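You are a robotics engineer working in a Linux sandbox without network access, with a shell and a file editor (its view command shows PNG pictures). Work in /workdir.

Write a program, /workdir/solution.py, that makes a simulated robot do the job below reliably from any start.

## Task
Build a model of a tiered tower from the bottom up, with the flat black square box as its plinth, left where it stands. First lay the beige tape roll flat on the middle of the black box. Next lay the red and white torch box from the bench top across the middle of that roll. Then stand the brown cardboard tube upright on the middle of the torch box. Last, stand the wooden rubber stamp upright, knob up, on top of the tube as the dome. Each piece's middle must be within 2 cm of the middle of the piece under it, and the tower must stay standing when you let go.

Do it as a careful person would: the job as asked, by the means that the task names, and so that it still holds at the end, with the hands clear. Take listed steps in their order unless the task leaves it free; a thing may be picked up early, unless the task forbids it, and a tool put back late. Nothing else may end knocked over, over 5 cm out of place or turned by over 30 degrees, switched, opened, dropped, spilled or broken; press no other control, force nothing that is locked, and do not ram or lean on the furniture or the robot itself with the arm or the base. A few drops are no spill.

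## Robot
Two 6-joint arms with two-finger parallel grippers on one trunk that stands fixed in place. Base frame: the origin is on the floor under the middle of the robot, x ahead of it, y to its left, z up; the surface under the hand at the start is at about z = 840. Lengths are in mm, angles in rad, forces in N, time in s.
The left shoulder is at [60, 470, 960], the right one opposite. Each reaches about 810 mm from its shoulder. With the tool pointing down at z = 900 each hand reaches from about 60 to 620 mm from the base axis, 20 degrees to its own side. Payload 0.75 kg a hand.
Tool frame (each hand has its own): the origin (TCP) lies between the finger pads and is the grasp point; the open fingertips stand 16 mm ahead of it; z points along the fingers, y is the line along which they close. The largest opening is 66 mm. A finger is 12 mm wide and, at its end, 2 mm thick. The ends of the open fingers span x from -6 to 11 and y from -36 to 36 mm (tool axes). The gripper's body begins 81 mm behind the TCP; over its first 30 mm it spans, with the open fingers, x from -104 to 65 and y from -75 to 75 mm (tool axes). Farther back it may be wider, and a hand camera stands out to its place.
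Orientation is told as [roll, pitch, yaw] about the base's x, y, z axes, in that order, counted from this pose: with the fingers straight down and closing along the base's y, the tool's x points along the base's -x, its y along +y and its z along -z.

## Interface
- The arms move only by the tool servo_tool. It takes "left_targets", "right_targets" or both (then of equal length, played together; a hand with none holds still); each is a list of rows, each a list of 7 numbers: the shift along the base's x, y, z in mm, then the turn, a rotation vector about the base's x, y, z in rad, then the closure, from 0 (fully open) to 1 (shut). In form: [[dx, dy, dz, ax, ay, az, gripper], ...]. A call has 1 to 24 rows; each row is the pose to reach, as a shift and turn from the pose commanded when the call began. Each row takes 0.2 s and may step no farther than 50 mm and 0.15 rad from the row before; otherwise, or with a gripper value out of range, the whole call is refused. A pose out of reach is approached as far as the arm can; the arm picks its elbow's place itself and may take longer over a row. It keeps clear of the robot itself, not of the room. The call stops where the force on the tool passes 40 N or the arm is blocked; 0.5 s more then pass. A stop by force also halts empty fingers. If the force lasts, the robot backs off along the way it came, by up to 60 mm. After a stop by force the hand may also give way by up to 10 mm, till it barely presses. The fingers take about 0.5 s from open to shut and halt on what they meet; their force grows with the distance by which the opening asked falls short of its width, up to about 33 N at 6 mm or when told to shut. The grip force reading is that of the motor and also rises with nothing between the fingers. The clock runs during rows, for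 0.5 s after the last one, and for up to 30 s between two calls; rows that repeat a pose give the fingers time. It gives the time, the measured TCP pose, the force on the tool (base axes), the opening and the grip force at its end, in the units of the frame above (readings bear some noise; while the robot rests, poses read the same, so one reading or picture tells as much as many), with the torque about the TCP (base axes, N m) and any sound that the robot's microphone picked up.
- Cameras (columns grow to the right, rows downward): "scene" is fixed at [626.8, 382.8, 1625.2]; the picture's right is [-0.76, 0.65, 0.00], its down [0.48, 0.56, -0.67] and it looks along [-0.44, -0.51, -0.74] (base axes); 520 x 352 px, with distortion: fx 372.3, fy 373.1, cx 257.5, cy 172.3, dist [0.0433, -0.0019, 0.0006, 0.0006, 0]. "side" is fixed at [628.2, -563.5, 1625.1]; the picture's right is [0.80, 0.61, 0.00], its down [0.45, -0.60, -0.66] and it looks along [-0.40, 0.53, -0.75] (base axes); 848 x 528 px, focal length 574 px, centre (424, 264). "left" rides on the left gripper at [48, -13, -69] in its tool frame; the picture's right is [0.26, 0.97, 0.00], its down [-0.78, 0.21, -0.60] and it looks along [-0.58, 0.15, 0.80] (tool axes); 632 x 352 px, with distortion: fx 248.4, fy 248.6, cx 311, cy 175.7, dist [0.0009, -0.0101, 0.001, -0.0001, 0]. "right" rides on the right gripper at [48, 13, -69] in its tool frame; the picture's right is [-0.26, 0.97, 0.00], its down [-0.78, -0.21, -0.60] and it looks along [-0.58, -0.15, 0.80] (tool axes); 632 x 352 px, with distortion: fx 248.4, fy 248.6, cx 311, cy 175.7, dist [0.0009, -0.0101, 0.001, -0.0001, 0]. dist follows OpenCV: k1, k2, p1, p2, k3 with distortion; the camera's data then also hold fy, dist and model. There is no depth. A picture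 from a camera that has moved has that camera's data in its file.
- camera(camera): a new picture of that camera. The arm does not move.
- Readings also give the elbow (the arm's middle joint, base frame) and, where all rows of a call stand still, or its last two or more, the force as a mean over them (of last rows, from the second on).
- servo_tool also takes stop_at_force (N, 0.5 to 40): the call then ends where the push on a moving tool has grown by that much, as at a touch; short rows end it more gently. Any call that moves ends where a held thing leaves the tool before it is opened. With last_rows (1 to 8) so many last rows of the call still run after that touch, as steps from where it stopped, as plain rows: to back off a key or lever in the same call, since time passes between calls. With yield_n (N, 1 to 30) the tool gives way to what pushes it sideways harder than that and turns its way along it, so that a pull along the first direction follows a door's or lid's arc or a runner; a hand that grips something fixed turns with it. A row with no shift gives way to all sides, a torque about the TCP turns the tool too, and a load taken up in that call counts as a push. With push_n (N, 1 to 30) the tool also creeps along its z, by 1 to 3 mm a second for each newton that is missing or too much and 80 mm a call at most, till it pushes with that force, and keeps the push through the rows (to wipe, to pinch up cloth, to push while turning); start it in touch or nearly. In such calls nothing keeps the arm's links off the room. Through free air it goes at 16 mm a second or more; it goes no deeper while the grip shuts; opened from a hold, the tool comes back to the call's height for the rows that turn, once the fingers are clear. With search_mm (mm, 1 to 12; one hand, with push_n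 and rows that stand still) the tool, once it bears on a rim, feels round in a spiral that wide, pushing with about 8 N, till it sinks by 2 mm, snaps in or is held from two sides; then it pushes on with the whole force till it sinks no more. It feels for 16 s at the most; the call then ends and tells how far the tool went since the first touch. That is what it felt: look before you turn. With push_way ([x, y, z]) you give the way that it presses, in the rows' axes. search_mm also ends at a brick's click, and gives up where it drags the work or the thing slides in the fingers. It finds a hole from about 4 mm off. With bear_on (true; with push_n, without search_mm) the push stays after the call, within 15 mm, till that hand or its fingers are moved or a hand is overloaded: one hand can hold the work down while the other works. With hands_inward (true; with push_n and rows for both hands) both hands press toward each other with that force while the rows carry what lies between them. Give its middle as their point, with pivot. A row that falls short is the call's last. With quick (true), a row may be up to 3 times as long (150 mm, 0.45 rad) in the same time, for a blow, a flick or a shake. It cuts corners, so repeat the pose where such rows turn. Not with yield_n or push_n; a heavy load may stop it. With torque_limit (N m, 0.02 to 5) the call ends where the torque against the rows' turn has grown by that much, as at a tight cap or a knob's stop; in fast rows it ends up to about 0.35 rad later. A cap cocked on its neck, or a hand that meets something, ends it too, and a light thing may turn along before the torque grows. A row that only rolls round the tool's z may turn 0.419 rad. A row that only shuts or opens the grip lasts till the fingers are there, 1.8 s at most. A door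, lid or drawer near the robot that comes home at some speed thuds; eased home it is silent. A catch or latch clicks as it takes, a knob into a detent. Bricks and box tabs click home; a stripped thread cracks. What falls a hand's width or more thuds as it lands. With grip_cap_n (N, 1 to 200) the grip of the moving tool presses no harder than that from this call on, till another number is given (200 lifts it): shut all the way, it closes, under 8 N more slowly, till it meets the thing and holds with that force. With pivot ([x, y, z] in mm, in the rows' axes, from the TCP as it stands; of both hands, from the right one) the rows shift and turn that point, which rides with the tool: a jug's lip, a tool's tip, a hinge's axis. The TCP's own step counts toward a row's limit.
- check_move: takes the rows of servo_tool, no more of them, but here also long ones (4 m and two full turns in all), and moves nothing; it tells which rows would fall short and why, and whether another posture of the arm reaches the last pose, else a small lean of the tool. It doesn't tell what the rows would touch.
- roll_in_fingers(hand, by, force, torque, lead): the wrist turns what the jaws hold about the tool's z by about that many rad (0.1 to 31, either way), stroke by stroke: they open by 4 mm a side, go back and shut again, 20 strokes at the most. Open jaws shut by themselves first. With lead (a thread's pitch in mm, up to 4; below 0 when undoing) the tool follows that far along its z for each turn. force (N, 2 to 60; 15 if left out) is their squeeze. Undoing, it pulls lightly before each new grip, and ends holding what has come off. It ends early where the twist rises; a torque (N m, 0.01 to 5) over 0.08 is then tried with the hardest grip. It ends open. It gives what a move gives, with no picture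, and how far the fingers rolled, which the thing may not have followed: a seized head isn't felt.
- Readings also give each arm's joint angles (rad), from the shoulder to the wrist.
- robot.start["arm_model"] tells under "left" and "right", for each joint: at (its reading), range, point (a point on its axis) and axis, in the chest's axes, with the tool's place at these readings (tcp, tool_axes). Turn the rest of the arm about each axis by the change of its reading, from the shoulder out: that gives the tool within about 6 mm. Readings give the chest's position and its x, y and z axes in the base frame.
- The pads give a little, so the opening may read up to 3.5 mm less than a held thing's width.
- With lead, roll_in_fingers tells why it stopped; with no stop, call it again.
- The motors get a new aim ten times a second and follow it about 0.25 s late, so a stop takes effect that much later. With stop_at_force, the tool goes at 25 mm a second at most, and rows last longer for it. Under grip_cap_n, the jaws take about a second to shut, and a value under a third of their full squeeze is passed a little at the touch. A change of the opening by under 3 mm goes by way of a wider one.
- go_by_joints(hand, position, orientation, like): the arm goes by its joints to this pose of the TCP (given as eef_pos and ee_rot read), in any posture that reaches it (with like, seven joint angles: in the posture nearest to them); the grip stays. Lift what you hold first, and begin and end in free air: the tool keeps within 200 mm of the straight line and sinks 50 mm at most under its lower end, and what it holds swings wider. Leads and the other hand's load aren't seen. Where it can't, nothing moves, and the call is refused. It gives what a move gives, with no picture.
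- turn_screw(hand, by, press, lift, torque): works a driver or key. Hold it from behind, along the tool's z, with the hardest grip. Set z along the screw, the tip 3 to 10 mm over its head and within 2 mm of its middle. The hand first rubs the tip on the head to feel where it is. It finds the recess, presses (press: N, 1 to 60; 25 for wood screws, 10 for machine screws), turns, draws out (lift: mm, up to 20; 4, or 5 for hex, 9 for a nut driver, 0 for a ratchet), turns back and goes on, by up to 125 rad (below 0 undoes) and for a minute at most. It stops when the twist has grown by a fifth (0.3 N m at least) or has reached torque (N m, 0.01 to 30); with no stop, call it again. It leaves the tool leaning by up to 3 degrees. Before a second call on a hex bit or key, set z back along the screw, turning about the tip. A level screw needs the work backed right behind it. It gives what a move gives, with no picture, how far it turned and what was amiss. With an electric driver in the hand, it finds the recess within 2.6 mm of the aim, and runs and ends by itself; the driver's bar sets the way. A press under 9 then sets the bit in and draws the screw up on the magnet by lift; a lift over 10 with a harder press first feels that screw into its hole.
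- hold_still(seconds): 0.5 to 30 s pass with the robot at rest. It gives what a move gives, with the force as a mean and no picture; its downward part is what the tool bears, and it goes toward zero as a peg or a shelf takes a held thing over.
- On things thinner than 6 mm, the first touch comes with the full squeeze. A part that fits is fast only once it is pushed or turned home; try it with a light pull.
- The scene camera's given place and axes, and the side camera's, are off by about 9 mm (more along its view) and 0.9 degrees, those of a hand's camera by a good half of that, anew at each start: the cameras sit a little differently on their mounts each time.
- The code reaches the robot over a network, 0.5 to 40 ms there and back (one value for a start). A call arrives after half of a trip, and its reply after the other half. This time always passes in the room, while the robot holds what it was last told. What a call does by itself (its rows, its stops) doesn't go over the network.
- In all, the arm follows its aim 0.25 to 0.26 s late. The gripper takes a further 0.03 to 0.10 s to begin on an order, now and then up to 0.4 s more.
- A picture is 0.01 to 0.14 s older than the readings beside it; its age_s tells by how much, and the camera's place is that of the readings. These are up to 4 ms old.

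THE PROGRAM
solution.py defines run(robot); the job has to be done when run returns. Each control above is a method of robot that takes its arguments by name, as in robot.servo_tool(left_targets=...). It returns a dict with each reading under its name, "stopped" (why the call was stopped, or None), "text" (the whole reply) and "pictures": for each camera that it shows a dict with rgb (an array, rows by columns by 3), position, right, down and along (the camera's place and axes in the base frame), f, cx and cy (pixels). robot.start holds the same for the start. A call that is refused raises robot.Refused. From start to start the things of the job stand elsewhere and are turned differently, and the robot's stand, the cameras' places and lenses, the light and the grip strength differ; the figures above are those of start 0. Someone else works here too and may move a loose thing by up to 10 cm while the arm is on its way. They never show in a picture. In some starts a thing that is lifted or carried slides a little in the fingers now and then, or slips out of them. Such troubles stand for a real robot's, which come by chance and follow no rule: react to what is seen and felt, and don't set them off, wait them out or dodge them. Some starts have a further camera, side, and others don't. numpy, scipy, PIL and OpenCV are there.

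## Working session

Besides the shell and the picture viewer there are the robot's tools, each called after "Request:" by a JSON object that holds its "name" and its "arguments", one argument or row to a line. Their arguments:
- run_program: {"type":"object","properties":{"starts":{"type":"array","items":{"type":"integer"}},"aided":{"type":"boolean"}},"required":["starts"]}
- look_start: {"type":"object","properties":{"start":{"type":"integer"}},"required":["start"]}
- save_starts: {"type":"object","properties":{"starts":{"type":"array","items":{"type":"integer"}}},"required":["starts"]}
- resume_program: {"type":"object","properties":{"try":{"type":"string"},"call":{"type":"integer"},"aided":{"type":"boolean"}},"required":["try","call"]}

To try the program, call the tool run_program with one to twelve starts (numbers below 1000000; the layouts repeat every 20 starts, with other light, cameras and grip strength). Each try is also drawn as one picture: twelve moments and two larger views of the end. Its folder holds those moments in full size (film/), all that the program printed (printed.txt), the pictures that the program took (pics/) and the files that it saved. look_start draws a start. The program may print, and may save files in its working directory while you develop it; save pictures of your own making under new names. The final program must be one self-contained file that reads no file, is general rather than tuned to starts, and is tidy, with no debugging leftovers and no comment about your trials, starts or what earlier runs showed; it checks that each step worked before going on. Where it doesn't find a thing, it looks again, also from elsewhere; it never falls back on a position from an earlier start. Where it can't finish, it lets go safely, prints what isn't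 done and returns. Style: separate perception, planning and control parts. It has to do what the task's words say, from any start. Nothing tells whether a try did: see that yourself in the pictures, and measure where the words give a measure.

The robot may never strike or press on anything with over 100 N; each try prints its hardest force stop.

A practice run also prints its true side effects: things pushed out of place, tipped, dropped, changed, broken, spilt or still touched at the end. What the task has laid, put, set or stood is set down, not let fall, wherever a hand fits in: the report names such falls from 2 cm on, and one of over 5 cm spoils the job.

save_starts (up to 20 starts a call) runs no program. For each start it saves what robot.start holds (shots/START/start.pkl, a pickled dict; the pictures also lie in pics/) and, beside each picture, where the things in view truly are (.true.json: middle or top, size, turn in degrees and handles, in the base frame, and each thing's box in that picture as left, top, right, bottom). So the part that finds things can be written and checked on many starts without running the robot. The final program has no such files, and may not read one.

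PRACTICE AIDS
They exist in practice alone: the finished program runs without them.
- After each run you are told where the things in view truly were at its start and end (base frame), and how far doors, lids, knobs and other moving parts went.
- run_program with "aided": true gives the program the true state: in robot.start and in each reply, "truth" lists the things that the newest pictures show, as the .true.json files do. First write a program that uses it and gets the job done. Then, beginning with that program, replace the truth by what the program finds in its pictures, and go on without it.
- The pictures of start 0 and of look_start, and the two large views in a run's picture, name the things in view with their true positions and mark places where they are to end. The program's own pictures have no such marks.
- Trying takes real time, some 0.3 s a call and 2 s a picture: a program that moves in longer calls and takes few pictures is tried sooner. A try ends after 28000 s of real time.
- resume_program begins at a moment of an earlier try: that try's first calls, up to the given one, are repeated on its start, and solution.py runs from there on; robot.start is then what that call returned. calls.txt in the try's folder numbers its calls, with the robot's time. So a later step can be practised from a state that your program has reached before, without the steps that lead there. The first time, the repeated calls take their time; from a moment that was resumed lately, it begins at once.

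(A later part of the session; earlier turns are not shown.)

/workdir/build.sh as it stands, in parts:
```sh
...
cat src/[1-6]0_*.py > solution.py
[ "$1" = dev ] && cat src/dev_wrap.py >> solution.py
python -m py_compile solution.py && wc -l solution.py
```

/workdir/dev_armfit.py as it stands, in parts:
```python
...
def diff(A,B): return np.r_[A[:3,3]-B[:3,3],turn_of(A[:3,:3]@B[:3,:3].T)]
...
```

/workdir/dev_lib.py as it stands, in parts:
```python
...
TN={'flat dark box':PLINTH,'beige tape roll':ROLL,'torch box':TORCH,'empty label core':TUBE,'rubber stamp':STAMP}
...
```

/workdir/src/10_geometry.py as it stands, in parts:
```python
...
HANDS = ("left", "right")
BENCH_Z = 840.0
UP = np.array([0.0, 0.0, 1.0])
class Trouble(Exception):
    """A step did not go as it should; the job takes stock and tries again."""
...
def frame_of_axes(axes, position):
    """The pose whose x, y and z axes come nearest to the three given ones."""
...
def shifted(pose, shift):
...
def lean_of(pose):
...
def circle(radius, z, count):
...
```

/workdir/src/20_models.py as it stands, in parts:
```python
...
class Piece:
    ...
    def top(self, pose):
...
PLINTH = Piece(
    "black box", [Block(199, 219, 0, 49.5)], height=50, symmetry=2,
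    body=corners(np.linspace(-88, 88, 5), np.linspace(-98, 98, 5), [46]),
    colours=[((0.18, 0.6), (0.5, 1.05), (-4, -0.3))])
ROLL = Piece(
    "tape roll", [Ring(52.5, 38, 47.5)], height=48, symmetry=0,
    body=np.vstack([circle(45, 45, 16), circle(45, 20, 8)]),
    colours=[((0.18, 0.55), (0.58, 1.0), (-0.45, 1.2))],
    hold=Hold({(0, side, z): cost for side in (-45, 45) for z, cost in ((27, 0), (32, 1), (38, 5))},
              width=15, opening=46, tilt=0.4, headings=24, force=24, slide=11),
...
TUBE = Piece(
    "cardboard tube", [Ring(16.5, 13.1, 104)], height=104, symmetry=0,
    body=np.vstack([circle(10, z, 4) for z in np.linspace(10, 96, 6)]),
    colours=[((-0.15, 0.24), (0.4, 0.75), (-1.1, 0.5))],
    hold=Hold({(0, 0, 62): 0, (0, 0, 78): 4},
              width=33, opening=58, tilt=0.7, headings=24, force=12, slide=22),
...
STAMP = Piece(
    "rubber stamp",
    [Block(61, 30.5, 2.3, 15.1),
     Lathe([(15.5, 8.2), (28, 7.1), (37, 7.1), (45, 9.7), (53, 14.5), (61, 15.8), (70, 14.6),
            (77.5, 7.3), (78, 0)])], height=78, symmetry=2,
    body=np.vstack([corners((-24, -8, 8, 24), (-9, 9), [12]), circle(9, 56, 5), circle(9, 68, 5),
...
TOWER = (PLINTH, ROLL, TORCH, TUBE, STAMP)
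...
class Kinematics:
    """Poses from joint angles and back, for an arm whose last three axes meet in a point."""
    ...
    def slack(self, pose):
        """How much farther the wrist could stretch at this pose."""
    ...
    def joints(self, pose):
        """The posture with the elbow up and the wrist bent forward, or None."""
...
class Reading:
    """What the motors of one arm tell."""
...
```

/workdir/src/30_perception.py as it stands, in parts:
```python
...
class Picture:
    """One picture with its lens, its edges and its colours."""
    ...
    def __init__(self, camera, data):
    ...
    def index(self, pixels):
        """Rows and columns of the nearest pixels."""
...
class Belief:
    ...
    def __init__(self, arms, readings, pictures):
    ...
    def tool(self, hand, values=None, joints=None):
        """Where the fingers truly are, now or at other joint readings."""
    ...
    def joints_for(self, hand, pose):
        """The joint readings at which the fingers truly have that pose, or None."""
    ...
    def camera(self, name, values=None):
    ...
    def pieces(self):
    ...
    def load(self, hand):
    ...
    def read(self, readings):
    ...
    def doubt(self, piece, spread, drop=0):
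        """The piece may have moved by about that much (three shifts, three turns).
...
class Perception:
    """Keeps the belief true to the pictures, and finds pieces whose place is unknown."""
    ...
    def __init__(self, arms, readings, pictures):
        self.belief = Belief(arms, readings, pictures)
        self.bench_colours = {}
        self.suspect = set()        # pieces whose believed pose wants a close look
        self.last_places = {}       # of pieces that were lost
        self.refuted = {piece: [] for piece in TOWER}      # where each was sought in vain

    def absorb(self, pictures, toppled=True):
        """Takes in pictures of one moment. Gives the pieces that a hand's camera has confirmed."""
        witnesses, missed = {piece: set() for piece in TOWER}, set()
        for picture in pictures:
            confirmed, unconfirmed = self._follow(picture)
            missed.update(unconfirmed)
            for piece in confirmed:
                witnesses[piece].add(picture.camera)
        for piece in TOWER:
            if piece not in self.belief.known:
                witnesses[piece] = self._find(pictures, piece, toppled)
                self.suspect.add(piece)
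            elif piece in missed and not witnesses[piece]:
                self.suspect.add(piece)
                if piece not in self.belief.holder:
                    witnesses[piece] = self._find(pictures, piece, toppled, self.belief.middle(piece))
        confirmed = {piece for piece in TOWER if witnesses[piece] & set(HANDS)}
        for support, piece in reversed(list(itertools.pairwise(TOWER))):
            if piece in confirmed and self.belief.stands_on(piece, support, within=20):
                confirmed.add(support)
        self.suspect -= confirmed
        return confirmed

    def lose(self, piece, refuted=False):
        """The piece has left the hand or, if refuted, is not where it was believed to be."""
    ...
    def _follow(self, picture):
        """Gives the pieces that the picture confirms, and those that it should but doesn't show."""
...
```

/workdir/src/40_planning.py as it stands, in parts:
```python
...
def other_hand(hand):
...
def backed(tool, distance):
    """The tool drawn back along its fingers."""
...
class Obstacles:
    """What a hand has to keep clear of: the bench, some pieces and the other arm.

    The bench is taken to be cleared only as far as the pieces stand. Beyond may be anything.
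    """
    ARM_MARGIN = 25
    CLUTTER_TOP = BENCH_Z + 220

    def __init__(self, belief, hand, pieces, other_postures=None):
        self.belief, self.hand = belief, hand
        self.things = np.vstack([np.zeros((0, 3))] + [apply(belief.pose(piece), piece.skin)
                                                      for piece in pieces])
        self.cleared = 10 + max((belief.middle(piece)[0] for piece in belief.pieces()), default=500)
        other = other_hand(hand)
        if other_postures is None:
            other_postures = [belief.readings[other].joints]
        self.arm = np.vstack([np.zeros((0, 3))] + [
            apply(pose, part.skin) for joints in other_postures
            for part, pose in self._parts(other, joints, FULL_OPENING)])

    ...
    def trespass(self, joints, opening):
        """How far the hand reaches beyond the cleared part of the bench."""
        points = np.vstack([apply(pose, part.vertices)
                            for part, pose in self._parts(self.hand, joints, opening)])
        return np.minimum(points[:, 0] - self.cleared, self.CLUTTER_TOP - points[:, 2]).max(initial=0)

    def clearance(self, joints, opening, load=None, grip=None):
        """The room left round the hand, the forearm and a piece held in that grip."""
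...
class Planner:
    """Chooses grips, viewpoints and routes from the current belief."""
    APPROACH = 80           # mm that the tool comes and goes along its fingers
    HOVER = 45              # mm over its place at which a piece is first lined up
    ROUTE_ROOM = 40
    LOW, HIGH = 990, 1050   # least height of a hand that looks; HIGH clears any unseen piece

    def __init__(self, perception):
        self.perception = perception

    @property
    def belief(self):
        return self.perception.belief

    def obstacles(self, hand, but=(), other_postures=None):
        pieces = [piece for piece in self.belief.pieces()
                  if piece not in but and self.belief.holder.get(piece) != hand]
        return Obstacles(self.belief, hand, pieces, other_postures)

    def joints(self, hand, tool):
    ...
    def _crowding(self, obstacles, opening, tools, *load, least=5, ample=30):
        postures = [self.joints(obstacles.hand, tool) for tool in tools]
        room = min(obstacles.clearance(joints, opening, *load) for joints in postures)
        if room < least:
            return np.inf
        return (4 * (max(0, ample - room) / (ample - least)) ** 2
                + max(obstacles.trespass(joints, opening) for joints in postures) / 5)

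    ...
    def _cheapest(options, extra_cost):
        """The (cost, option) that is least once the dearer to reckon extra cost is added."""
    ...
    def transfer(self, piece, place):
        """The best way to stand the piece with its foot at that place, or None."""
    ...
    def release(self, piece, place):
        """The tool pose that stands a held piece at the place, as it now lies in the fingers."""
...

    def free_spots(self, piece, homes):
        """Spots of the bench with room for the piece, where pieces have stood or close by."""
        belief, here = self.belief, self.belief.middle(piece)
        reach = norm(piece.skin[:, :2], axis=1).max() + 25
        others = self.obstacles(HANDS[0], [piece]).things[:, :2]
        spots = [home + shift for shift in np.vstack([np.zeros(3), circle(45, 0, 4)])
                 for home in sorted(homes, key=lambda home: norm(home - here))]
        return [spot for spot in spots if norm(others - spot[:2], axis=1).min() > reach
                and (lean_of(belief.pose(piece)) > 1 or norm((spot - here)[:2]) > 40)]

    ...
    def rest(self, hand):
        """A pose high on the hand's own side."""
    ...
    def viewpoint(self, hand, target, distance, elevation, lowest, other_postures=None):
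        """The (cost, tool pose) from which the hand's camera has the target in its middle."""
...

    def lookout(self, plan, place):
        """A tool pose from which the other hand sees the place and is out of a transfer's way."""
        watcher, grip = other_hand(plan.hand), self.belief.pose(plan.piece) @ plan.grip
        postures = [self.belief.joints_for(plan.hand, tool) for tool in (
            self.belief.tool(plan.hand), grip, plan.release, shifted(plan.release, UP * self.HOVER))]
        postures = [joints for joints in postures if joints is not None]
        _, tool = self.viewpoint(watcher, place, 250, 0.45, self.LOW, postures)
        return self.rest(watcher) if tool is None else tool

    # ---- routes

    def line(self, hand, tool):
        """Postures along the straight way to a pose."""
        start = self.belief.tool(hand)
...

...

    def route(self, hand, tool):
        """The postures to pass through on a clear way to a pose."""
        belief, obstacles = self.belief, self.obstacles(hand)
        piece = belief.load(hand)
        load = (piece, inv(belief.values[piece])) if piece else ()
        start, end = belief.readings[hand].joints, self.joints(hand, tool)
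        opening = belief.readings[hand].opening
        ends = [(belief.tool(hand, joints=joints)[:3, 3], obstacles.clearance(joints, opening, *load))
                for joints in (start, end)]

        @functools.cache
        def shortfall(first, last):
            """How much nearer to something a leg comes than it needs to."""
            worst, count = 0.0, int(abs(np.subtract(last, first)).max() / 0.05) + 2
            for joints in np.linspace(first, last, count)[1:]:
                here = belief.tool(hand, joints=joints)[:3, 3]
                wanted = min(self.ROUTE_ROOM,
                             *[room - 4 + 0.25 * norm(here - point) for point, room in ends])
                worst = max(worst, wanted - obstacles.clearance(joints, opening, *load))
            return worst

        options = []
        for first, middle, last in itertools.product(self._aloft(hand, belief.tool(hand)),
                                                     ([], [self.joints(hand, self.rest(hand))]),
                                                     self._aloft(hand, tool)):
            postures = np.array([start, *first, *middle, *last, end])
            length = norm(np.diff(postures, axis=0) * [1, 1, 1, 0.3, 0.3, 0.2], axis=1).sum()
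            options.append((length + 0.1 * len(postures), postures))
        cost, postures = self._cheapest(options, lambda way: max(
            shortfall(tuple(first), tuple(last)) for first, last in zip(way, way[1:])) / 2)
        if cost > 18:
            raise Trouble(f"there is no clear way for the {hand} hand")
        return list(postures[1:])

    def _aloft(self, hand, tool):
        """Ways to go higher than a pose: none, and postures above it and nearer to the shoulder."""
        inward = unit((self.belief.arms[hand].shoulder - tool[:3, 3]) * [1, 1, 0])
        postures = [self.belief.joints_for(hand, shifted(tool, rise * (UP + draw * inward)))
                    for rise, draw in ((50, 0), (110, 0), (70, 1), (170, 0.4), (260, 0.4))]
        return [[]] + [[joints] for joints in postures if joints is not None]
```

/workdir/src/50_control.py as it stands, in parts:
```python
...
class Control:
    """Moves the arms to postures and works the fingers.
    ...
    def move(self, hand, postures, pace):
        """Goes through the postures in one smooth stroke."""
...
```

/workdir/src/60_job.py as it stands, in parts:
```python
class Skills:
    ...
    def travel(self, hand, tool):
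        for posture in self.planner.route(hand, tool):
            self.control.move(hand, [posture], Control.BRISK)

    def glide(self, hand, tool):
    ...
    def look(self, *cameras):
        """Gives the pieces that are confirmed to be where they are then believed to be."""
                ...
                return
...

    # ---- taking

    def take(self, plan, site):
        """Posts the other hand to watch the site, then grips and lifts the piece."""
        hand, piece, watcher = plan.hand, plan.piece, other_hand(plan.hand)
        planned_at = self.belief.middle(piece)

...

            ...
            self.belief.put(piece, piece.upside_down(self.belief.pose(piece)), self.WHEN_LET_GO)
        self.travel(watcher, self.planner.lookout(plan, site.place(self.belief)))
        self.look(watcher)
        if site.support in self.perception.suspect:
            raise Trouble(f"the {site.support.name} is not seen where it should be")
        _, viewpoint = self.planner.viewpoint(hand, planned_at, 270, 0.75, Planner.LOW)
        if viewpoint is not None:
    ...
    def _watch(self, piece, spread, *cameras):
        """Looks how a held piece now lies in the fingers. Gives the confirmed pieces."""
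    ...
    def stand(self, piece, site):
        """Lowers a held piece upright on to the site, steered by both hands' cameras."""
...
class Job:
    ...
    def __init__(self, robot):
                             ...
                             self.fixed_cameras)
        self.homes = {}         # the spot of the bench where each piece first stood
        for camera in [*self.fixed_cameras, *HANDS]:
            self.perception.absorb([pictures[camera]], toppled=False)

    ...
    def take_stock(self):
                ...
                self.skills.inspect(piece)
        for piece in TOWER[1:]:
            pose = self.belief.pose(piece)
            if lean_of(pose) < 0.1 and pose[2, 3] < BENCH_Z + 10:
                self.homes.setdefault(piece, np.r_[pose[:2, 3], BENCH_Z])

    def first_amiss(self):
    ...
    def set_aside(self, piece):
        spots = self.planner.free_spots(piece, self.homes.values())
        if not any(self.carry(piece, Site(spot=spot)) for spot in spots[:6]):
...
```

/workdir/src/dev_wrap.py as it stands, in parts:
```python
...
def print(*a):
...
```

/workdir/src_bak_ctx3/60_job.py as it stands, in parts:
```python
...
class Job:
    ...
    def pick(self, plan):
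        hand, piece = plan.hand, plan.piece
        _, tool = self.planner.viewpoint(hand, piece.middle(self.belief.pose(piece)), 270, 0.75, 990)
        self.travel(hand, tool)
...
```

```bash
cd /workdir && cat >> dev_lib.py <<'E'

def snap(run,n,follow=True):
    """Perception as it was at picture n of a run (after it, with follow)."""
    f=glob.glob(f'/workdir/runs/{run}/st_{n:03d}_*.pkl')[0]
    s,cam,rgb,focal,centre,dist,pose,bc,truth=pickle.load(open(f,'rb'))
    st=pickle.load(open(f'/workdir/runs/{run}/log.pkl','rb'))[0][2]
    chest=frame_of_axes(st['chest axes'],st['chest position'])
    arms={h:Kinematics(st['arm_model'][h],chest) for h in HANDS}
    mk=lambda c:Picture(c,dict(f=focal[0],fy=focal[1],cx=centre[0],cy=centre[1],dist=dist,right=pose[:3,0],down=pose[:3,1],along=pose[:3,2],position=pose[:3,3],rgb=rgb))
    pic=mk(cam);cams=[k[1] for k in s['values'] if isinstance(k,tuple) and k[0]=='camera']
    per=Perception(arms,{h:Reading(*r) for h,r in s['readings'].items()},{c:pic for c in cams})
    P={p.name:p for p in TOWER};b=per.belief
    b.values={P.get(k,k):v for k,v in s['values'].items()};b.covariance=s['cov'];b.known={P[k] for k in s['known']};b.loose={P[k] for k in s['loose']};b.holder={P[k]:h for k,h in s['holder'].items()}
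    per.bench_colours=dict(bc)
    if follow: per._follow(pic)
    return per,pic,{TN[t['name']]:t for t in truth or [] if t['name'] in TN}
E
cat > /tmp/a.py <<'E'
import sys;sys.path.insert(0,'/workdir')
from dev_lib import *
per,pic,tr=snap('009_start113',17);pl=Planner(per);b=per.belief
place=PLINTH.top(b.pose(PLINTH));tool=shifted(pl.release(ROLL,place),UP*45)
ob=pl.obstacles('right');load=(ROLL,inv(b.values[ROLL]));q0=b.readings['right'].joints
print('aloft',[len(x) for x in pl._aloft('right',b.tool('right'))], b.arms['right'].slack(b.tool('right')))
way=pl.route('right',tool);print(way)
for a,c in zip([q0]+way,way):
    for q in np.linspace(a,c,15): print(b.tool('right',joints=q)[:3,3],round(ob.clearance(q,16,*load),1), (b.tool('right',joints=q)@b.values[ROLL])[:3,3])
E
export OMP_NUM_THREADS=1; python /tmp/a.py; sed -n '/== take rubber/,$p' runs/009_start102/log.txt | cut -c1-200 | head -30; grep PLAN runs/009_start102/log.txt
```

```text
aloft [0, 1, 1, 1, 1, 1] 40.11426684599678
[array([ 0.94,  0.35,  1.44, -0.07,  0.99,  0.12])]
[296.12  95.41 906.08] 16.9 [340.01  89.82 869.01]
[304.77  86.29 911.66] 8.6 [348.35  78.36 874.66]
[313.08  76.84 917.14] -3.5 [356.23  66.62 880.2 ]
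[321.03  67.08 922.49] -3.0 [363.65  54.62 885.61]
[328.63  57.02 927.7 ] 1.5 [370.61  42.37 890.9 ]
[335.87  46.67 932.79] 6.6 [377.09  29.91 896.04]
[342.73  36.06 937.73] 11.2 [383.11  17.25 901.04]
[349.21  25.2  942.52] 15.9 [388.66   4.41 905.87]
[355.3   14.11 947.15] 20.4 [393.73  -8.58 910.55]
[361.01   2.8  951.62] 24.9 [398.33 -21.71 915.04]
[366.32  -8.71 955.92] 29.3 [402.46 -34.96 919.36]
[371.23 -20.4  960.05] 33.7 [406.11 -48.29 923.49]
[375.74 -32.25 963.99] 37.8 [409.3  -61.7  927.43]
[379.84 -44.25 967.75] 41.8 [412.03 -75.16 931.16]
[383.54 -56.37 971.32] 45.5 [414.3  -88.66 934.68]
[ 305.4 #154] == take rubber stamp
[ 311.6 #155]   move left by [-122.4   96.7   30.6] err [-0.4 -0.3  7.5] 0.8deg dq [ 122. -458.  387. -106.  136.  157.] eq [  5.  -4. -17.  -9.   7.  11.] F [9.0, -10.3, 7.6] op 65.5
[ 312.6 #157] 060_left ok:blac,tape,torc,card,rubb  
[ 317.1 #158]   move right by [ 138.2 -166.6  -59.3] err [-3.9 -0.3 -9.8] 1.0deg dq [-576.  316. -272.   57.  465.  -50.] eq [  5.   6.  25.  -4. -13.   4.] F [-13.4, -5.8, -5.2] op 65.6
[ 318.1 #160] 061_right ok:rubb  
[ 324.0 #161]   move right by [ 85.   11.4 -40.2] err [ 2.3 -0.6  1.6] 0.3deg dq [  147.    75.   373. -1537.  -716.  1826.] eq [-4.  2. -7.  0. -1. -9.] F [0.7, 1.5, 6.4] op 65.6
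[ 325.1 #162]   fingers right [56] -> 55.8 0.1
[ 326.2 #164] 062_right ok:rubb  
[ 328.3 #165]   move right by [ 23.   -0.7 -16. ] err [-1.2  0.  -1.2] 0.2deg dq [-35.  88. -58. -82. -23.  71.] eq [  0.  -1.   6. -12.  -3.  15.] F [-11.6, -4.9, 4.3] op 55.8
[ 329.4 #167] 063_right ok:rubb  
[ 331.2 #168]   move right by [ 23.2  -0.3 -14.1] err [-0.8 -0.5 -2.1] 0.3deg dq [-31.  84. -69. -60. -17.  44.] eq [  0.   3.   5. -13.   2.  10.] F [-12.1, -3.8, 4.8] op 55.8
[ 332.2 #170] 064_right ok:rubb  
[ 333.9 #171]   move right by [ 18.7   0.2 -10.3] err [-0.3  0.6 -0.5] 0.3deg dq [-23.  64. -62. -28. -16.  20.] eq [  3.   1.  -3.  15.   3. -14.] F [-13.3, -4.7, 5.0] op 55.8
[ 334.9 #173] 065_right ok:rubb  
[ 337.7 #174]   fingers right [37 30  0] -> 26.9 13.9
[ 340.1 #175]   move right by [-1.4 -0.5 33. ] err [ 2.1 -1.5  2. ] 0.5deg dq [   0.  -74.  -28.  243.   -6. -263.] eq [ -3.   1.  -4. -10.   2.   7.] F [0.6, -1.2, -9.6] op 27.0
[ 341.1 #177] 066_right ok:rubb  rubb[ 1.6 -0.1  2.3] lean 1.7/1 inhand[52.6 -2.1 37.1]
[ 341.1 #177] == stand rubber stamp
[ 350.0 #178]   move right by [-174.5  251.   321.7] err [4.3 3.9 1.3] 0.8deg dq [  420.  -120. -1001.  1501.   706. -1810.] eq [ -6.  34. -57.  13.  28.   2.] F [1.4, 0.7, -9.1] op 27.2
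[ 351.8 #179]   move right by [ 39.1  50.9 -71.3] err [ 2.5  0.2 -5.6] 0.6deg dq [   7.  153.   31.  -15. -188.    1.] eq [-4.  8.  1.  3.  0. -9.] F [2.7, 1.5, 8.2] op 27.2
[ 352.9 #182] 067_left ok:blac,tape,torc,card,rubb  rubb[-1.5  1.1  2.9] lean 4.0/6 inhand[52.8 -2.1 33.2]
[ 352.9 #182] 068_right ok:rubb  rubb[-0.9  0.4  3.2] lean 4.2/6 inhand[53.  -4.3 32.6]
[ 359.1 #183]   move right by [ -2.7   0.1 -28.5] err [-1.  -0.4  0.4] 0.5deg dq [  -4.  -80.  256.   33. -240.    2.] eq [  4.  -7.  12. -13. -11.   8.] F [15.3, 19.7, 8.5] op 27.2
[ 360.1 #186] 069_left ok:blac,tape,torc,card,rubb  rubb[-0.4  0.9  2.8] lean 0.8/2 inhand[53.  -4.4 32.3]
[ 360.1 #186] 070_right ok:rubb  rubb[-0.6  0.8  2.9] lean 0.6/2 inhand[53.  -4.4 32.3]
[ 365.2 #187]   move right by [  0.9   1.1 -16.6] err [-0.6 -2.   2.9] 0.2deg dq [  0.  -1.  57.   1. -56.  -2.] eq [-1. -9.  5. -1. -1.  1.] F [14.2, 18.5, 8.8] op 27.2
[ 366.2 #190] 071_left ok:blac,tape,torc,card,rubb  rubb[0.1 0.2 3.3] lean 0.9/1 inhand[53.  -4.4 32.2]
[ 366.2 #190] 072_right ok:rubb  rubb[-0.2  0.   3.3] lean 0.7/1 inhand[53.1 -4.4 32.1]
[ 366.2 #190] == _let_go rubber stamp
[ 372.3 #191]   fingers right [26. 31. 37. 56.] -> 56.1 0.0
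[   0.0 #0] PLAN tape roll left tilt 20 head -50 -> -63 flip False [ 0.8  0.1  2.1  0.1  0.6 -0.1] [ 0.9  0.7  1.1  0.1  1.1 -0.2] cpu 30.4
[  60.1 #18] PLAN tape roll left tilt 20 head -30 -> -39 flip False [ 0.4  0.2  2.   0.1  0.6 -0.1] [0.8 0.6 1.1 0.  1.1 0.1] cpu 30.1
[ 155.5 #64] PLAN torch box right tilt 25 head 90 -> 52 flip False [ 0.3  0.1  2.2  0.6  0.8 -1.7] [ 0.9  0.6  1.   0.   1.1 -0. ] cpu 6.5
[ 233.1 #104] PLAN cardboard tube left tilt 40 head 1 -> -51 flip False [ 0.6  0.3  1.8 -0.7  0.5  1.1] [ 0.9  0.4  1.2  0.1  0.8 -0.1] cpu 5.7
[ 305.4 #154] PLAN rubber stamp right tilt 55 head 1 -> 52 flip False [ 0.5  0.4  1.9 -1.8  0.4  2.1] [ 0.9  0.3  1.1  0.   0.8 -0. ] cpu 2.1
```

```bash
cd /workdir && cat > /tmp/a.py <<'E'
import sys;sys.path.insert(0,'/workdir')
from dev_lib import *
per,pic,tr=snap('009_start113',17);pl=Planner(per);b=per.belief
place=PLINTH.top(b.pose(PLINTH));tool=shifted(pl.release(ROLL,place),UP*45)
ob=pl.obstacles('right');ob2=pl.obstacles('right',other_postures=[]);load=(ROLL,inv(b.values[ROLL]));q0=b.readings['right'].joints
print(b.tool('left')[:3,3],b.camera('left')[:3,3])
end=pl.joints('right',tool)
for al in pl._aloft('right',b.tool('right'))[1:4]:
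  way=al+[end]
  print('---')
  for a,c in zip([q0]+way,way):
    for q in np.linspace(a,c,7): print(b.tool('right',joints=q)[:3,3],round(ob.clearance(q,16,*load),1),round(ob2.clearance(q,16,*load),1), (b.tool('right',joints=q)@b.values[ROLL])[:3,3])
E
export OMP_NUM_THREADS=1; python /tmp/a.py
```

```text
[ 136.4   -13.51 1088.59] [  66.79   10.16 1147.74]
---
[296.12  95.41 906.08] 16.9 20.5 [340.01  89.82 869.01]
[296.28  95.89 914.38] 12.5 21.0 [340.16  90.31 877.31]
[296.37  96.18 922.71] 8.0 21.3 [340.24  90.61 885.63]
[296.4   96.27 931.05] 3.4 23.1 [340.27  90.71 893.96]
[296.36  96.18 939.39] -1.2 26.4 [340.24  90.62 902.31]
[296.26  95.9  947.74] -3.8 31.5 [340.15  90.33 910.67]
[296.1   95.43 956.09] -7.2 37.7 [339.99  89.84 919.03]
[296.1   95.43 956.09] -7.2 37.7 [339.99  89.84 919.03]
[316.34  74.37 960.4 ] -10.6 35.0 [359.27  63.23 923.47]
[334.49  51.26 964.08] 5.3 37.9 [375.87  34.95 927.3 ]
[350.41  26.37 967.07] 18.9 40.4 [389.71   5.32 930.42]
[363.95  -0.05 969.32] 32.3 42.6 [400.74 -25.36 932.75]
[375.02 -27.73 970.75] 44.5 44.5 [408.93 -56.79 934.19]
[383.54 -56.37 971.32] 45.5 45.5 [414.3  -88.66 934.68]
---
[296.12  95.41 906.08] 16.9 20.5 [340.01  89.82 869.01]
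[297.35  98.94 924.59] 8.6 24.2 [341.18  93.42 887.45]
[298.08 101.05 943.17] 0.3 32.4 [341.88  95.58 905.99]
[298.33 101.74 961.71] -7.3 45.8 [342.12  96.29 924.51]
[298.08 101.02 980.11] -17.2 61.1 [341.88  95.56 942.93]
[297.33  98.91 998.27] -26.8 77.2 [341.17  93.4  961.13]
[ 296.1    95.43 1016.09] -26.8 90.0 [339.99  89.84 979.03]
[ 296.1    95.43 1016.09] -26.8 90.0 [339.99  89.84 979.03]
[ 318.67   79.15 1011.78] -10.6 69.3 [361.44  67.8  974.73]
[ 338.59   58.67 1006.12] 5.3 56.3 [379.68  42.02 969.17]
[355.4   34.38 999.18] 18.9 54.2 [394.36  12.97 962.37]
[368.71   6.76 991.03] 32.3 64.3 [405.17 -18.85 954.35]
[378.18 -23.67 981.73] 45.7 55.5 [411.88 -52.91 945.11]
[383.54 -56.37 971.32] 45.5 45.5 [414.3  -88.66 934.68]
---
[296.12  95.41 906.08] 16.9 20.5 [340.01  89.82 869.01]
[292.42  86.17 919.27] 5.1 11.5 [336.31  80.58 882.2 ]
[288.39  76.28 931.9 ] -1.3 7.4 [332.28  70.69 894.84]
[284.03  65.77 943.94] -11.8 18.3 [327.91  60.18 906.87]
[279.35  54.67 955.34] -20.1 29.4 [323.24  49.08 918.27]
[274.38  43.01 966.07] -19.7 39.8 [318.27  37.42 929.  ]
[269.13  30.83 976.09] -23.6 49.5 [313.02  25.24 939.03]
[269.13  30.83 976.09] -23.6 49.5 [313.02  25.24 939.03]
[290.17  18.27 974.85] -7.9 47.9 [333.16   7.3  937.93]
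[310.49   4.84 973.79] 7.1 46.7 [351.97 -11.22 937.03]
[330.01  -9.39 972.92] 20.2 45.9 [369.47 -30.18 936.28]
[348.72 -24.38 972.23] 33.2 45.5 [385.66 -49.47 935.66]
[366.58 -40.06 971.7 ] 45.4 45.4 [400.59 -69.   935.14]
[383.54 -56.37 971.32] 45.5 45.5 [414.3  -88.66 934.68]
```

```bash
cd /workdir && python dev_slide.py 009 | cut -c1-330; grep -h "fingers.* 0\] ->" runs/009_start1{02,04,05,10}/log.txt | cut -c1-100; sed -n '/== take torch/,/== take card/p' runs/009_start118/log.txt | cut -c1-200 | sed -n 12,50p
```

```text
009_start102 tape  | tape [ 15. -44.  31.]->[ 13. -44.  32.] err 3,2,3,2,1,2,1,2,1 | torc [11. -4. 26.]->[14. -4. 36.] err 1,1,1,2,2,1,1 | card [41.  1. 48.]->[44.  1. 50.] err 5,2,2,3,3,3,3,2,2,2,2 | rubb [53. -2. 37.]->[53. -4. 32.] err 3,3,3,3,3,3,3
009_start104 tape [13. 44. 31.]->[14. 44. 30.] err 1,3,1,2,2,3,3,3,3 | torc [16. -1. 20.]->[18. -2. 20.] err 3,3,3,2,2,3,3 | card [42. -0. 54.]->[42. -0. 54.] err 2,3,3,3,3,4,3 | rubb [59. -1. 28.]->[59. -1. 28.] err 3,3,3,3,4,3,4
009_start105 tape [15. 44. 29.]->[15. 44. 29.] err 3,1,3,2,1,2,3,3,3 | torc [15. -0. 24.]->[15. -1. 24.] err 2,2,2,1,1,2,1 | card [45.  0. 49.]->[45.  0. 49.] err 2,3,3,2,2,3,3 | rubb [49. -1. 42.]->[48. -0. 41.] err 4,3,3,3,3,3,3
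009_start110 tape  | tape [ 15. -44.  32.]->[ 15. -45.  32.] err 2,2,1,1,1,2,1 | torc [13. -0. 24.]->[14. -0. 29.] err 3,2,2,1,1,1,1 | card [48.  0. 42.]->[50. -0. 41.] err 3,2,2,2,2,2,2 | rubb [49. -0. 39.]->[48.  0. 36.] err 3,1,1,1,1,3,3
009_start112 tape [17. 43. 31.]->[17. 44. 30.] err 3,3,2,4,3,3,3,3,3 | torc [15. -0. 21.]->[16. -0. 21.] err 2,1,2,1,1,1,1 | card [49.  0. 43.]->[50.  0. 42.] err 2,3,2,2,2,3,3,2,2 | rubb [54.  0. 36.]->[54.  0. 36.] err 1,2,2,2,2,3,3,2,2
009_start113 tape  | tape [ 16. -45.  33.]->[ 15. -45.  33.] err 0,2,2,2,2,3,2 | torc [ 9. -0. 27.]->[ 9. -0. 27.] err 3,2,1,1,1,1,2 | card [54.  0. 37.]->[55.  0. 37.] err 2,3,3,2,3,2,2 | rubb [47. -1. 44.]->[47. -1. 44.] err 2,4,4,3,3,3,3
009_start114 tape [ 17. -44.  33.]->[ 17. -42.  44.] err 1,3,1,1,1,1,1 | torc [16. -0. 22.]->[15. -0. 23.] err 2,2,2,1,1,1,1 | card [47.  0. 46.]->[49.  0. 46.] err 2,3,3,2,2,2,2 | rubb [55.  1. 32.]->[56.  1. 31.] err 2,5,5,3,3,4,4,3,3
009_start115 tape [16. 44. 31.]->[16. 44. 30.] err 2,4,2,2,2,2,2 | torc [13. -0. 25.]->[13. -0. 25.] err 2,2,3,1,1,1,1 | card [39.  0. 54.]->[39.  0. 55.] err 3,3,2,3,3,3,3,3,3 | rubb [50. -1. 39.]->[50. -1. 39.] err 2,3,3,2,2,3,3
009_start116 tape [23. 44. 29.]->[23. 44. 29.] err 3,2,1,1,1,2,2 | torc [14. -0. 22.]->[14. -0. 22.] err 2,3,3,2,2,2,2 | card [51.  0. 41.]->[52.  0. 41.] err 4,2,2,2,2,2,2 | rubb [53. -0. 34.]->[53. -0. 35.] err 4,2,2,2,2,2,2,2,2,4,4
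009_start117 tape [20. 43. 33.]->[20. 43. 33.] err 2,4,2,2,2,2,2 | torc [12.  0. 24.]->[13. -0. 24.] err 1,1,2,1,1,1,1 | card [50.  1. 42.]->[51.  1. 42.] err 4,2,2,3,3,2,2 | rubb [50. -0. 39.]->[50. -0. 39.] err 1,2,2,3,3,3,3
009_start118 tape [ 16. -43.  31.]->[ 14. -43.  33.] err 3,2,1,1,1,1,1 | torc [34.  1. 57.]->[34.  1. 57.] err 2,2 | torc [15. -0. 24.]->[15. -0. 24.] err 2,1,1,2,2,1,1 | card [50.  0. 42.]->[51.  0. 42.] err 3,2,2,3,3,2,2 | rubb [53. -0. 36.]->[53. -0. 36.] err 4,3,3,3,3,3,3
009_start119 tape [19. 44. 28.]->[20. 44. 29.] err 3,3,1,3,2,3,2,3,3 | torc [16.  0. 24.]->[14. -0. 25.] err 1,2,2,1,1,1,1 | card [44.  1. 50.]->[44.  1. 50.] err 1,3,2,2,2,3,2 | rubb [52. -0. 37.]->[52. -0. 37.] err 3,2,2,3,3,3,3
[ 116.4 #38]   fingers left [20 13  0] -> 15.2 19.6
[ 200.3 #83]   fingers right [55 48  0] -> 49.7 16.4
[ 270.9 #124]   fingers left [38 31  0] -> 32.0 9.6
[ 337.7 #174]   fingers right [37 30  0] -> 26.9 13.9
[  57.0 #20]   fingers left [20 13  0] -> 14.7 21.6
[ 135.0 #66]   fingers right [55 48  0] -> 49.6 16.5
[ 193.8 #107]   fingers left [38 31  0] -> 31.6 10.0
[ 264.2 #151]   fingers right [37 30  0] -> 29.7 17.0
[  59.0 #20]   fingers left [20 13  0] -> 15.1 22.0
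[ 132.5 #65]   fingers right [55 48  0] -> 49.8 16.2
[ 199.2 #106]   fingers left [38 31  0] -> 31.8 9.9
[ 261.5 #148]   fingers right [37 30  0] -> 29.9 15.6
[ 111.3 #34]   fingers left [20 13  0] -> 16.2 21.6
[ 186.4 #75]   fingers right [55 48  0] -> 49.8 17.5
[ 254.5 #117]   fingers left [38 31  0] -> 31.5 11.6
[ 324.0 #160]   fingers right [37 30  0] -> 29.0 13.8
[ 123.0 #57] 024_right ok:blac,tape,torc  
[ 125.2 #58]   move right by [  0.7  11.  -18.1] err [-1.2 -1.  -1.4] 0.5deg dq [ 27.  53.  -4.  33. -52. -18.] eq [ 2. -0.  3. -9. -2. 13.] F [-10.2, -6.8, 3.6] op 65.6
[ 126.2 #60] 025_right ok:blac,tape,torc  
[ 129.1 #61]   fingers right [55 48  0] -> 49.9 16.2
[ 130.7 #62]   move right by [-0.2  0.3 35.2] err [0.4 0.3 3.5] 0.8deg dq [ -0. -73. -38. -72.  86. 100.] eq [  0. -10.   3.   4.  -5.  -7.] F [-1.8, -0.8, -10.3] op 49.6
[ 131.8 #64] 026_right ok:tape,torc,card  torc[-2.4  0.1 -0.3] lean 0.0/0 inhand[33.8  0.6 56.8]
[ 131.8 #64] !! Taking stock: the torch box has slid in the fingers.
[ 131.8 #64] == make_safe 
[ 134.3 #65]   fingers left [66.] -> 66.0 0.0
[ 134.3 #65] == _put_back torch box
[ 135.3 #67] 027_right ok:blac,tape,torc,card  torc[-1.6  1.7 -0.2] lean 0.3/0 inhand[33.6  0.6 57. ]
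[ 137.6 #68]   move right by [-1.5 -3.  -2.7] err [0.5 1.3 0.8] 0.2deg dq [-3. -4. 15.  1. -9. -3.] eq [ 2.  1. -3.  2. -1.  3.] F [14.3, 7.8, -3.8] op 49.6
[ 137.6 #68] == _let_go torch box
[ 139.2 #69]   fingers right [49. 54. 60. 66.] -> 65.8 0.1
[ 141.5 #70]   move right by [ -2.5 -39.8  69.3] err [0.7 1.3 1.5] 0.2deg dq [-103. -166.  -46.  -84.  226.   56.] eq [ 1.  3. -8.  2.  6.  3.] F [-0.5, 1.7, -9.9] op 65.8
[ 141.5 #70]   fingers right [66.] -> 65.8 0.1
[ 142.6 #73] 028_left ok:blac,tape,card,rubb  torc[-1.7  1.1 -0. ]
[ 142.6 #73] 029_right ok:blac,tape,torc,card,rubb  
[ 142.6 #73]   fingers right [66.] -> 65.8 0.0
[ 142.6 #73] PLAN torch box right tilt 30 head 89 -> 50 flip False [ 0.5  0.2  2.   0.7  0.7 -1.6] [0.9 0.6 1.  0.  0.9 0. ] cpu 4.9
[ 142.6 #73] == take torch box
[ 152.0 #74]   move left by [  2.   -2.3 -17.4] err [-0.1  0.1 -6.9] 0.7deg dq [  4.  42.   8. -19. -20.  22.] eq [ -2.  13.   6.   7.  -8. -10.] F [1.8, -1.4, 8.1] op 66.0
[ 153.1 #76] 030_left ok:blac,tape,card,rubb  
[ 158.4 #77]   move right by [-129.5  -27.7   11.5] err [ 1.3 -0.2  5.3] 1.1deg dq [ 438. -360.  235. -582.  114. 1551.] eq [ 10.  -7. -11. -21.  11.  13.] F [8.4, 8.4, 2.7] op 65.8
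[ 159.4 #79] 031_right ok:blac,tape,torc,card,rubb  
[ 165.6 #80]   move right by [129.1  27.8 -60.4] err [ -2.7   0.4 -10.7] 1.8deg dq [ -453.   442.  -157.   658.  -221. -1665.] eq [ 6. 25.  2. -9.  1.  9.] F [-10.9, -4.0, 0.5] op 65.8
[ 165.6 #80]   fingers right [66] -> 65.8 0.0
[ 166.6 #82] 032_right ok:blac,tape,torc,card,rubb  
[ 169.9 #83]   move right by [  1.7  14.6 -15.7] err [ 1.3 -1.2  0.1] 0.3deg dq [ 35.  38.  17.  45. -85. -29.] eq [-5.  2. -3. -1.  4.  2.] F [1.6, -0.3, 6.6] op 65.8
[ 171.0 #85] 033_right ok:blac,tape,torc,card  
[ 173.2 #86]   move right by [ -0.8  15.2 -23.8] err [-0.6 -0.2  0.1] 0.5deg dq [ 41.  62.   8.  42. -77. -30.] eq [ 1. -3.  4.  0. -3. -8.] F [2.7, 0.4, 6.8] op 65.8
[ 174.2 #88] 034_right ok:blac,tape,torc  
[ 176.3 #89]   move right by [  1.4  10.9 -18.7] err [-1.3 -0.6 -1. ] 0.2deg dq [ 27.  57.  -7.  32. -51. -16.] eq [ 0. -3. 10.  8. -9. -7.] F [-7.5, -5.7, 4.1] op 65.8
[ 177.4 #91] 035_right ok:blac,tape,torc  
[ 179.9 #92]   fingers right [55 48  0] -> 49.8 16.5
[ 181.4 #93]   move right by [-0.2  0.3 35.2] err [-1.  -0.1  1.3] 0.3deg dq [ -0. -73. -38. -75.  85. 103.] eq [ 1. -3. -2. -6.  8.  8.] F [-1.5, 0.0, -11.8] op 49.8
[ 182.5 #95] 036_right ok:tape,torc,card  torc[-1.6  0.8  0.9] lean 0.5/0 inhand[14.9 -0.2 23.7]
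[ 182.5 #95] == stand torch box
[ 187.1 #96]   move right by [ -0.7   0.7 110.4] err [ 1.6  1.3 -0.6] 0.3deg dq [  -0. -149. -207. -138.  298.  238.] eq [-0.  5. -2.  5. -5. -7.] F [0.1, 0.8, -11.0] op 49.8
```

```bash
cd /workdir && cp -r src src_bak_ctx5 && python - <<'E'
import re
def sub(f,a,b):
    s=open(f).read(); assert s.count(a)==1,(f,a,s.count(a)); open(f,'w').write(s.replace(a,b))
P='src/40_planning.py';J='src/60_job.py';C='src/30_perception.py'
sub(P,'''    The bench is taken to be cleared only as far as the pieces stand. Beyond may be anything.
''','''    The bench is taken to be cleared only as far as the pieces first stood. Beyond may be anything.
''')
sub(P,'''    def __init__(self, belief, hand, pieces, other_postures=None):
        self.belief, self.hand = belief, hand
''','''    def __init__(self, belief, hand, pieces, cleared, other_postures=None):
        self.belief, self.hand, self.cleared = belief, hand, cleared
''')
sub(P,'''        self.cleared = 10 + max((belief.middle(piece)[0] for piece in belief.pieces()), default=500)
''','')
sub(P,'''        """How far the hand reaches beyond the cleared part of the bench."""
''','''        """How far the hand reaches beyond the cleared part of the bench; below 0 if it doesn't."""
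''')
sub(P,'''self.CLUTTER_TOP - points[:, 2]).max(initial=0)''','''self.CLUTTER_TOP - points[:, 2]).max()''')
sub(P,'''        return Obstacles(self.belief, hand, pieces, other_postures)
''','''        cleared = max((home[0] + 10 for home in self.perception.homes.values()),
                      default=np.mean(Perception.BENCH_AREA[0]))
        return Obstacles(self.belief, hand, pieces, cleared, other_postures)
''')
sub(P,'''                + max(obstacles.trespass(joints, opening) for joints in postures) / 5)''','''                + max(0, *[obstacles.trespass(joints, opening) for joints in postures]) / 5)''')
sub(P,'''    def free_spots(self, piece, homes):''','''    def free_spots(self, piece):''')
sub(P,'''        spots = [home + shift for shift in np.vstack([np.zeros(3), circle(45, 0, 4)])
                 for home in sorted(homes, key=lambda home: norm(home - here))]
''','''        homes = sorted(self.perception.homes.values(), key=lambda home: norm(home - here))
        spots = [home + shift for shift in [np.zeros(3), *circle(45, 0, 4)] for home in homes]
''')
s=open(P).read()
a=s.index('    def lookout(');b=s.index('    # ---- routes')
s=s[:a]+'''    def lookout(self, hand, tools, place):
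        """A pose from which the other hand sees the place while this one goes through the poses."""
        postures = [self.belief.joints_for(hand, shifted(tool, UP * rise))
                    for tool in tools for rise in (0, 100)]
        postures = [joints for joints in postures if joints is not None]
        postures += [np.mean(postures, axis=0), self.belief.readings[hand].joints]
        _, tool = self.viewpoint(other_hand(hand), place, 250, 0.45, self.LOW, postures)
        return self.rest(other_hand(hand)) if tool is None else tool

'''+s[b:]
a=s.index('    def route(');b=s.index('    def _aloft(')
s=s[:a]+'''    def route(self, hand, tool):
        """The postures to pass through on a clear way to a pose, or None if there is none."""
        belief, obstacles = self.belief, self.obstacles(hand)
        piece, opening = belief.load(hand), belief.readings[hand].opening
        load = (piece, inv(belief.values[piece])) if piece else ()
        start, end = belief.readings[hand].joints, self.joints(hand, tool)

        def rooms(joints):
            return np.array([obstacles.clearance(joints, opening, *load),
                             -obstacles.trespass(joints, opening)])

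        ends = [(belief.tool(hand, joints=joints)[:3, 3], rooms(joints)) for joints in (start, end)]

        @functools.cache
        def risk(first, last):
            """The cost of a leg that has less room than is wanted; less is wanted near the ends."""
            worst, count = 0.0, int(abs(np.subtract(last, first)).max() / 0.04) + 3
            for joints in np.linspace(first, last, count)[1:]:
                here = belief.tool(hand, joints=joints)[:3, 3]
                wanted = np.min([self.ROUTE_ROOMS, *[room - 4 + 0.25 * norm(here - point)
                                                     for point, room in ends]], axis=0)
                short, beyond = np.maximum(wanted - rooms(joints), 0)
                if short > 0.6 * max(wanted[0], 8):
                    return np.inf
                worst = max(worst, 20 * short / max(wanted[0], 8) + beyond / 5)
            return worst

        options = []
        for first, middle, last in itertools.product(self._aloft(hand, belief.tool(hand)),
                                                     ([], [self.joints(hand, self.rest(hand))]),
                                                     self._aloft(hand, tool)):
            postures = np.array([start, *first, *middle, *last, end])
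            length = norm(np.diff(postures, axis=0) * [1, 1, 1, 0.3, 0.3, 0.2], axis=1).sum()
            options.append((length + 0.1 * len(postures), postures))
        _, postures = self._cheapest(options, lambda way: max(
            risk(tuple(first), tuple(last)) for first, last in itertools.pairwise(way)))
        return None if postures is None else list(postures[1:])

'''+s[b:]
s=s.replace("    ROUTE_ROOM = 40\n","    ROUTE_ROOMS = (40, 15)  # mm wanted from what is known, and from the uncleared bench\n")
open(P,'w').write(s)

sub(J,'''        for posture in self.planner.route(hand, tool):
            self.control.move(hand, [posture], Control.BRISK)
''','''        """Goes to a pose by a clear route. True if the other hand had to make way for that."""
        route, other = self.planner.route(hand, tool), other_hand(hand)
        blocked = route is None and not self.belief.load(other)
        if blocked:
            self._go(other, self.planner.route(other, self.planner.rest(other)))
            route = self.planner.route(hand, tool)
        self._go(hand, route)
        return blocked

    def _go(self, hand, route):
        if route is None:
            raise Trouble(f"there is no clear way for the {hand} hand")
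        for posture in route:
            self.control.move(hand, [posture], Control.BRISK)
''')
sub(J,'''    # ---- taking

''','''    def _post_watcher(self, hand, tools, site):
        """Has the other hand look at the site from where it is out of the way of these poses."""
        watcher = other_hand(hand)
        self.travel(watcher, self.planner.lookout(hand, tools, site.place(self.belief)))
        self.look(watcher)
        if site.support in self.perception.suspect:
            raise Trouble(f"the {site.support.name} is not seen where it should be")

    # ---- taking

''')
sub(J,'''        self.travel(watcher, self.planner.lookout(plan, site.place(self.belief)))
        self.look(watcher)
        if site.support in self.perception.suspect:
            raise Trouble(f"the {site.support.name} is not seen where it should be")
        _, viewpoint''','''        self._post_watcher(hand, [self.belief.pose(piece) @ plan.grip, plan.release], site)
        watching = self.belief.readings[other_hand(hand)].joints
        _, viewpoint''')
sub(J,'''        hand, piece, watcher = plan.hand, plan.piece, other_hand(plan.hand)
''','''        hand, piece = plan.hand, plan.piece
''')
sub(J,'''        self.homes = {}         # the spot of the bench where each piece first stood
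''','')
sub(J,'''        for piece in TOWER[1:]:
            pose = self.belief.pose(piece)
            if lean_of(pose) < 0.1 and pose[2, 3] < BENCH_Z + 10:
                self.homes.setdefault(piece, np.r_[pose[:2, 3], BENCH_Z])
''','')
sub(J,"free_spots(piece, self.homes.values())","free_spots(piece)")
sub(C,'''        self.last_places = {}       # of pieces that were lost
''','''        self.homes = {}             # the spot of the bench where each piece first stood
        self.last_places = {}       # of pieces that were lost
''')
sub(C,'''        self.suspect -= confirmed
''','''        self.suspect -= confirmed
        for piece in confirmed - {PLINTH}:
            self.homes.setdefault(piece, np.r_[self.belief.middle(piece)[:2], BENCH_Z])
''')
E
grep -n "watching" src/60_job.py
```

```text
122:        watching = self.belief.readings[other_hand(hand)].joints
```

```bash
cd /workdir && cat > dev_sub.py <<'E'
def sub(f,a,b):
    f={'G':'src/10_geometry.py','M':'src/20_models.py','C':'src/30_perception.py','P':'src/40_planning.py','K':'src/50_control.py','J':'src/60_job.py','W':'src/dev_wrap.py'}[f]
    f='/workdir/'+f
    s=open(f).read(); assert s.count(a)==1,(f,a,s.count(a)); open(f,'w').write(s.replace(a,b))
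E
python - <<'E'
from dev_sub import sub
sub('J','''        watching = self.belief.readings[other_hand(hand)].joints
''','')
sub('J','''        """Goes to a pose by a clear route. True if the other hand had to make way for that."""
        route, other = self.planner.route(hand, tool), other_hand(hand)
        blocked = route is None and not self.belief.load(other)
        if blocked:
            self._go(other, self.planner.route(other, self.planner.rest(other)))
            route = self.planner.route(hand, tool)
        self._go(hand, route)
        return blocked
''','''        """Goes to a pose by a clear route, for which the other hand makes way if need be."""
        route, other = self.planner.route(hand, tool), other_hand(hand)
        if route is None and not self.belief.load(other):
            self.site_watched = False
            self._go(other, self.planner.route(other, self.planner.rest(other)))
            route = self.planner.route(hand, tool)
        self._go(hand, route)
''')
sub('J','''        self.look(watcher)
        if site.support''','''        self.site_watched = True
        self.look(watcher)
        if site.support''')
sub('J','''        self.taken_from = {}        # the pose of each held piece before it was lifted
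''','''        self.taken_from = {}        # the pose of each held piece before it was lifted
        self.site_watched = False   # the free hand stands where it sees the site
''')
sub('J','''                self.travel(hand, shifted(self.planner.release(piece, place), UP * Planner.HOVER))
                spread = self.WHEN_CARRIED
''','''                release = self.planner.release(piece, place)
                self.travel(hand, shifted(release, UP * Planner.HOVER))
                self.belief.doubt(piece, self.WHEN_CARRIED)
                if not self.site_watched:
                    self._post_watcher(hand, [release], site)
''')
sub('J','''            aside, gap, spread = pose[:2, 3] - place[:2], pose[2, 3] - place[2], self.WHEN_LOWERED
''','''            aside, gap = pose[:2, 3] - place[:2], pose[2, 3] - place[2]
''')
sub('J','''self._watch(piece, spread, other_hand(hand), hand)''','''self._watch(piece, self.WHEN_LOWERED, other_hand(hand), hand)''')
E
cat > /tmp/a.py <<'E'
import sys;sys.path.insert(0,'/workdir')
from dev_lib import *
def show(pl,hand,tool):
    b=pl.belief;t=time.process_time();way=pl.route(hand,tool);print('route',None if way is None else len(way),time.process_time()-t)
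    if way is None:return
    ob=pl.obstacles(hand);p=b.load(hand);load=(p,inv(b.values[p])) if p else ();q0=b.readings[hand].joints;op=b.readings[hand].opening
    for a,c in zip([q0]+way,way):
        print(' leg',b.tool(hand,joints=c)[:3,3].round(),[round(ob.clearance(q,op,*load)) for q in np.linspace(a,c,12)],[round(ob.trespass(q,op)) for q in np.linspace(a,c,12)])
per,pic,tr=snap('009_start113',17);pl=Planner(per);b=per.belief;per.homes={TUBE:np.array([486,83,840.])}
place=PLINTH.top(b.pose(PLINTH));rel=pl.release(ROLL,place);tool=shifted(rel,UP*45)
show(pl,'right',tool)
lo=pl.lookout('right',[shifted(b.tool('right'),-35*UP),rel],place);print(lo[:3,3]);show(pl,'left',pl.rest('left'))
b.readings['left']=Reading(pl.joints('left',lo),66);show(pl,'right',tool)
per,pic,tr=snap('009_start102',66);pl=Planner(per);b=per.belief;per.homes={STAMP:np.array([554,-288,840.])}
place=TUBE.top(b.pose(TUBE));rel=pl.release(STAMP,place);tool=shifted(rel,UP*45);show(pl,'right',tool)
ob=pl.obstacles('right');q0=b.readings['right'].joints;print('was',[round(ob.trespass(q,27)) for q in np.linspace(q0,q0+np.array([420,-120,-1001,1501,706,-1810])/1e3,12)])
per,pic,tr=snap('009_start102',61);pl=Planner(per);b=per.belief;per.homes={STAMP:np.array([554,-288,840.])}
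plan=pl.transfer(STAMP,TUBE.top(b.pose(TUBE)));show(pl,'right',backed(b.pose(STAMP)@plan.grip,80))
E
export OMP_NUM_THREADS=1; python /tmp/a.py
```

```text
route None 3.538528514
[ 330.23  339.4  1180.1 ]
route 3 2.769531818
 leg [ 125.   56. 1159.] [17, 25, 32, 40, 47, 52, 58, 61, 65, 69, 73, 78] [-281, -282, -283, -284, -285, -286, -287, -288, -289, -290, -291, -292]
 leg [ 267.  370. 1250.] [78, 63, 50, 41, 39, 69, 97, 108, 117, 134, 148, 163] [-292, -256, -229, -236, -216, -199, -199, -192, -199, -199, -203, -210]
 leg [ 330.  339. 1180.] [163, 161, 158, 156, 153, 150, 147, 144, 141, 138, 135, 132] [-210, -203, -197, -191, -185, -179, -173, -167, -162, -157, -152, -145]
route 3 2.254921649
 leg [296.  95. 956.] [20, 21, 21, 21, 22, 23, 24, 26, 28, 31, 34, 38] [-124, -124, -124, -124, -124, -124, -124, -124, -124, -124, -124, -124]
 leg [ 384.  -56. 1021.] [38, 39, 45, 51, 57, 59, 65, 74, 80, 86, 90, 94] [-124, -113, -104, -95, -87, -80, -74, -69, -65, -62, -60, -58]
 leg [384. -56. 971.] [94, 90, 86, 82, 77, 73, 68, 64, 59, 55, 50, 45] [-58, -58, -58, -58, -56, -52, -47, -43, -43, -43, -43, -43]
route 3 9.061947987
 leg [ 494. -310. 1013.] [40, 48, 55, 62, 69, 76, 82, 89, 94, 100, 105, 110] [9, 3, -2, -7, -13, -19, -25, -31, -37, -44, -50, -57]
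 leg [ 385.  -48. 1272.] [110, 122, 131, 125, 109, 110, 100, 117, 97, 87, 101, 76] [-57, -46, -40, -37, -42, -55, -76, -98, -121, -145, -170, -195]
 leg [ 428.    8. 1202.] [76, 76, 75, 75, 75, 73, 70, 68, 60, 57, 57, 50] [-195, -189, -183, -177, -171, -165, -159, -153, -146, -139, -133, -126]
was [9, 18, 22, 21, 8, -19, -46, -73, -101, -131, -162, -195]
route 1 0.7941473840000022
 leg [ 492. -286.  950.] [132, 121, 104, 83, 64, 60, 57, 49, 48, 49, 50, 52] [-52, -47, -45, -44, -44, -43, -45, -49, -51, -50, -53, -60]
```

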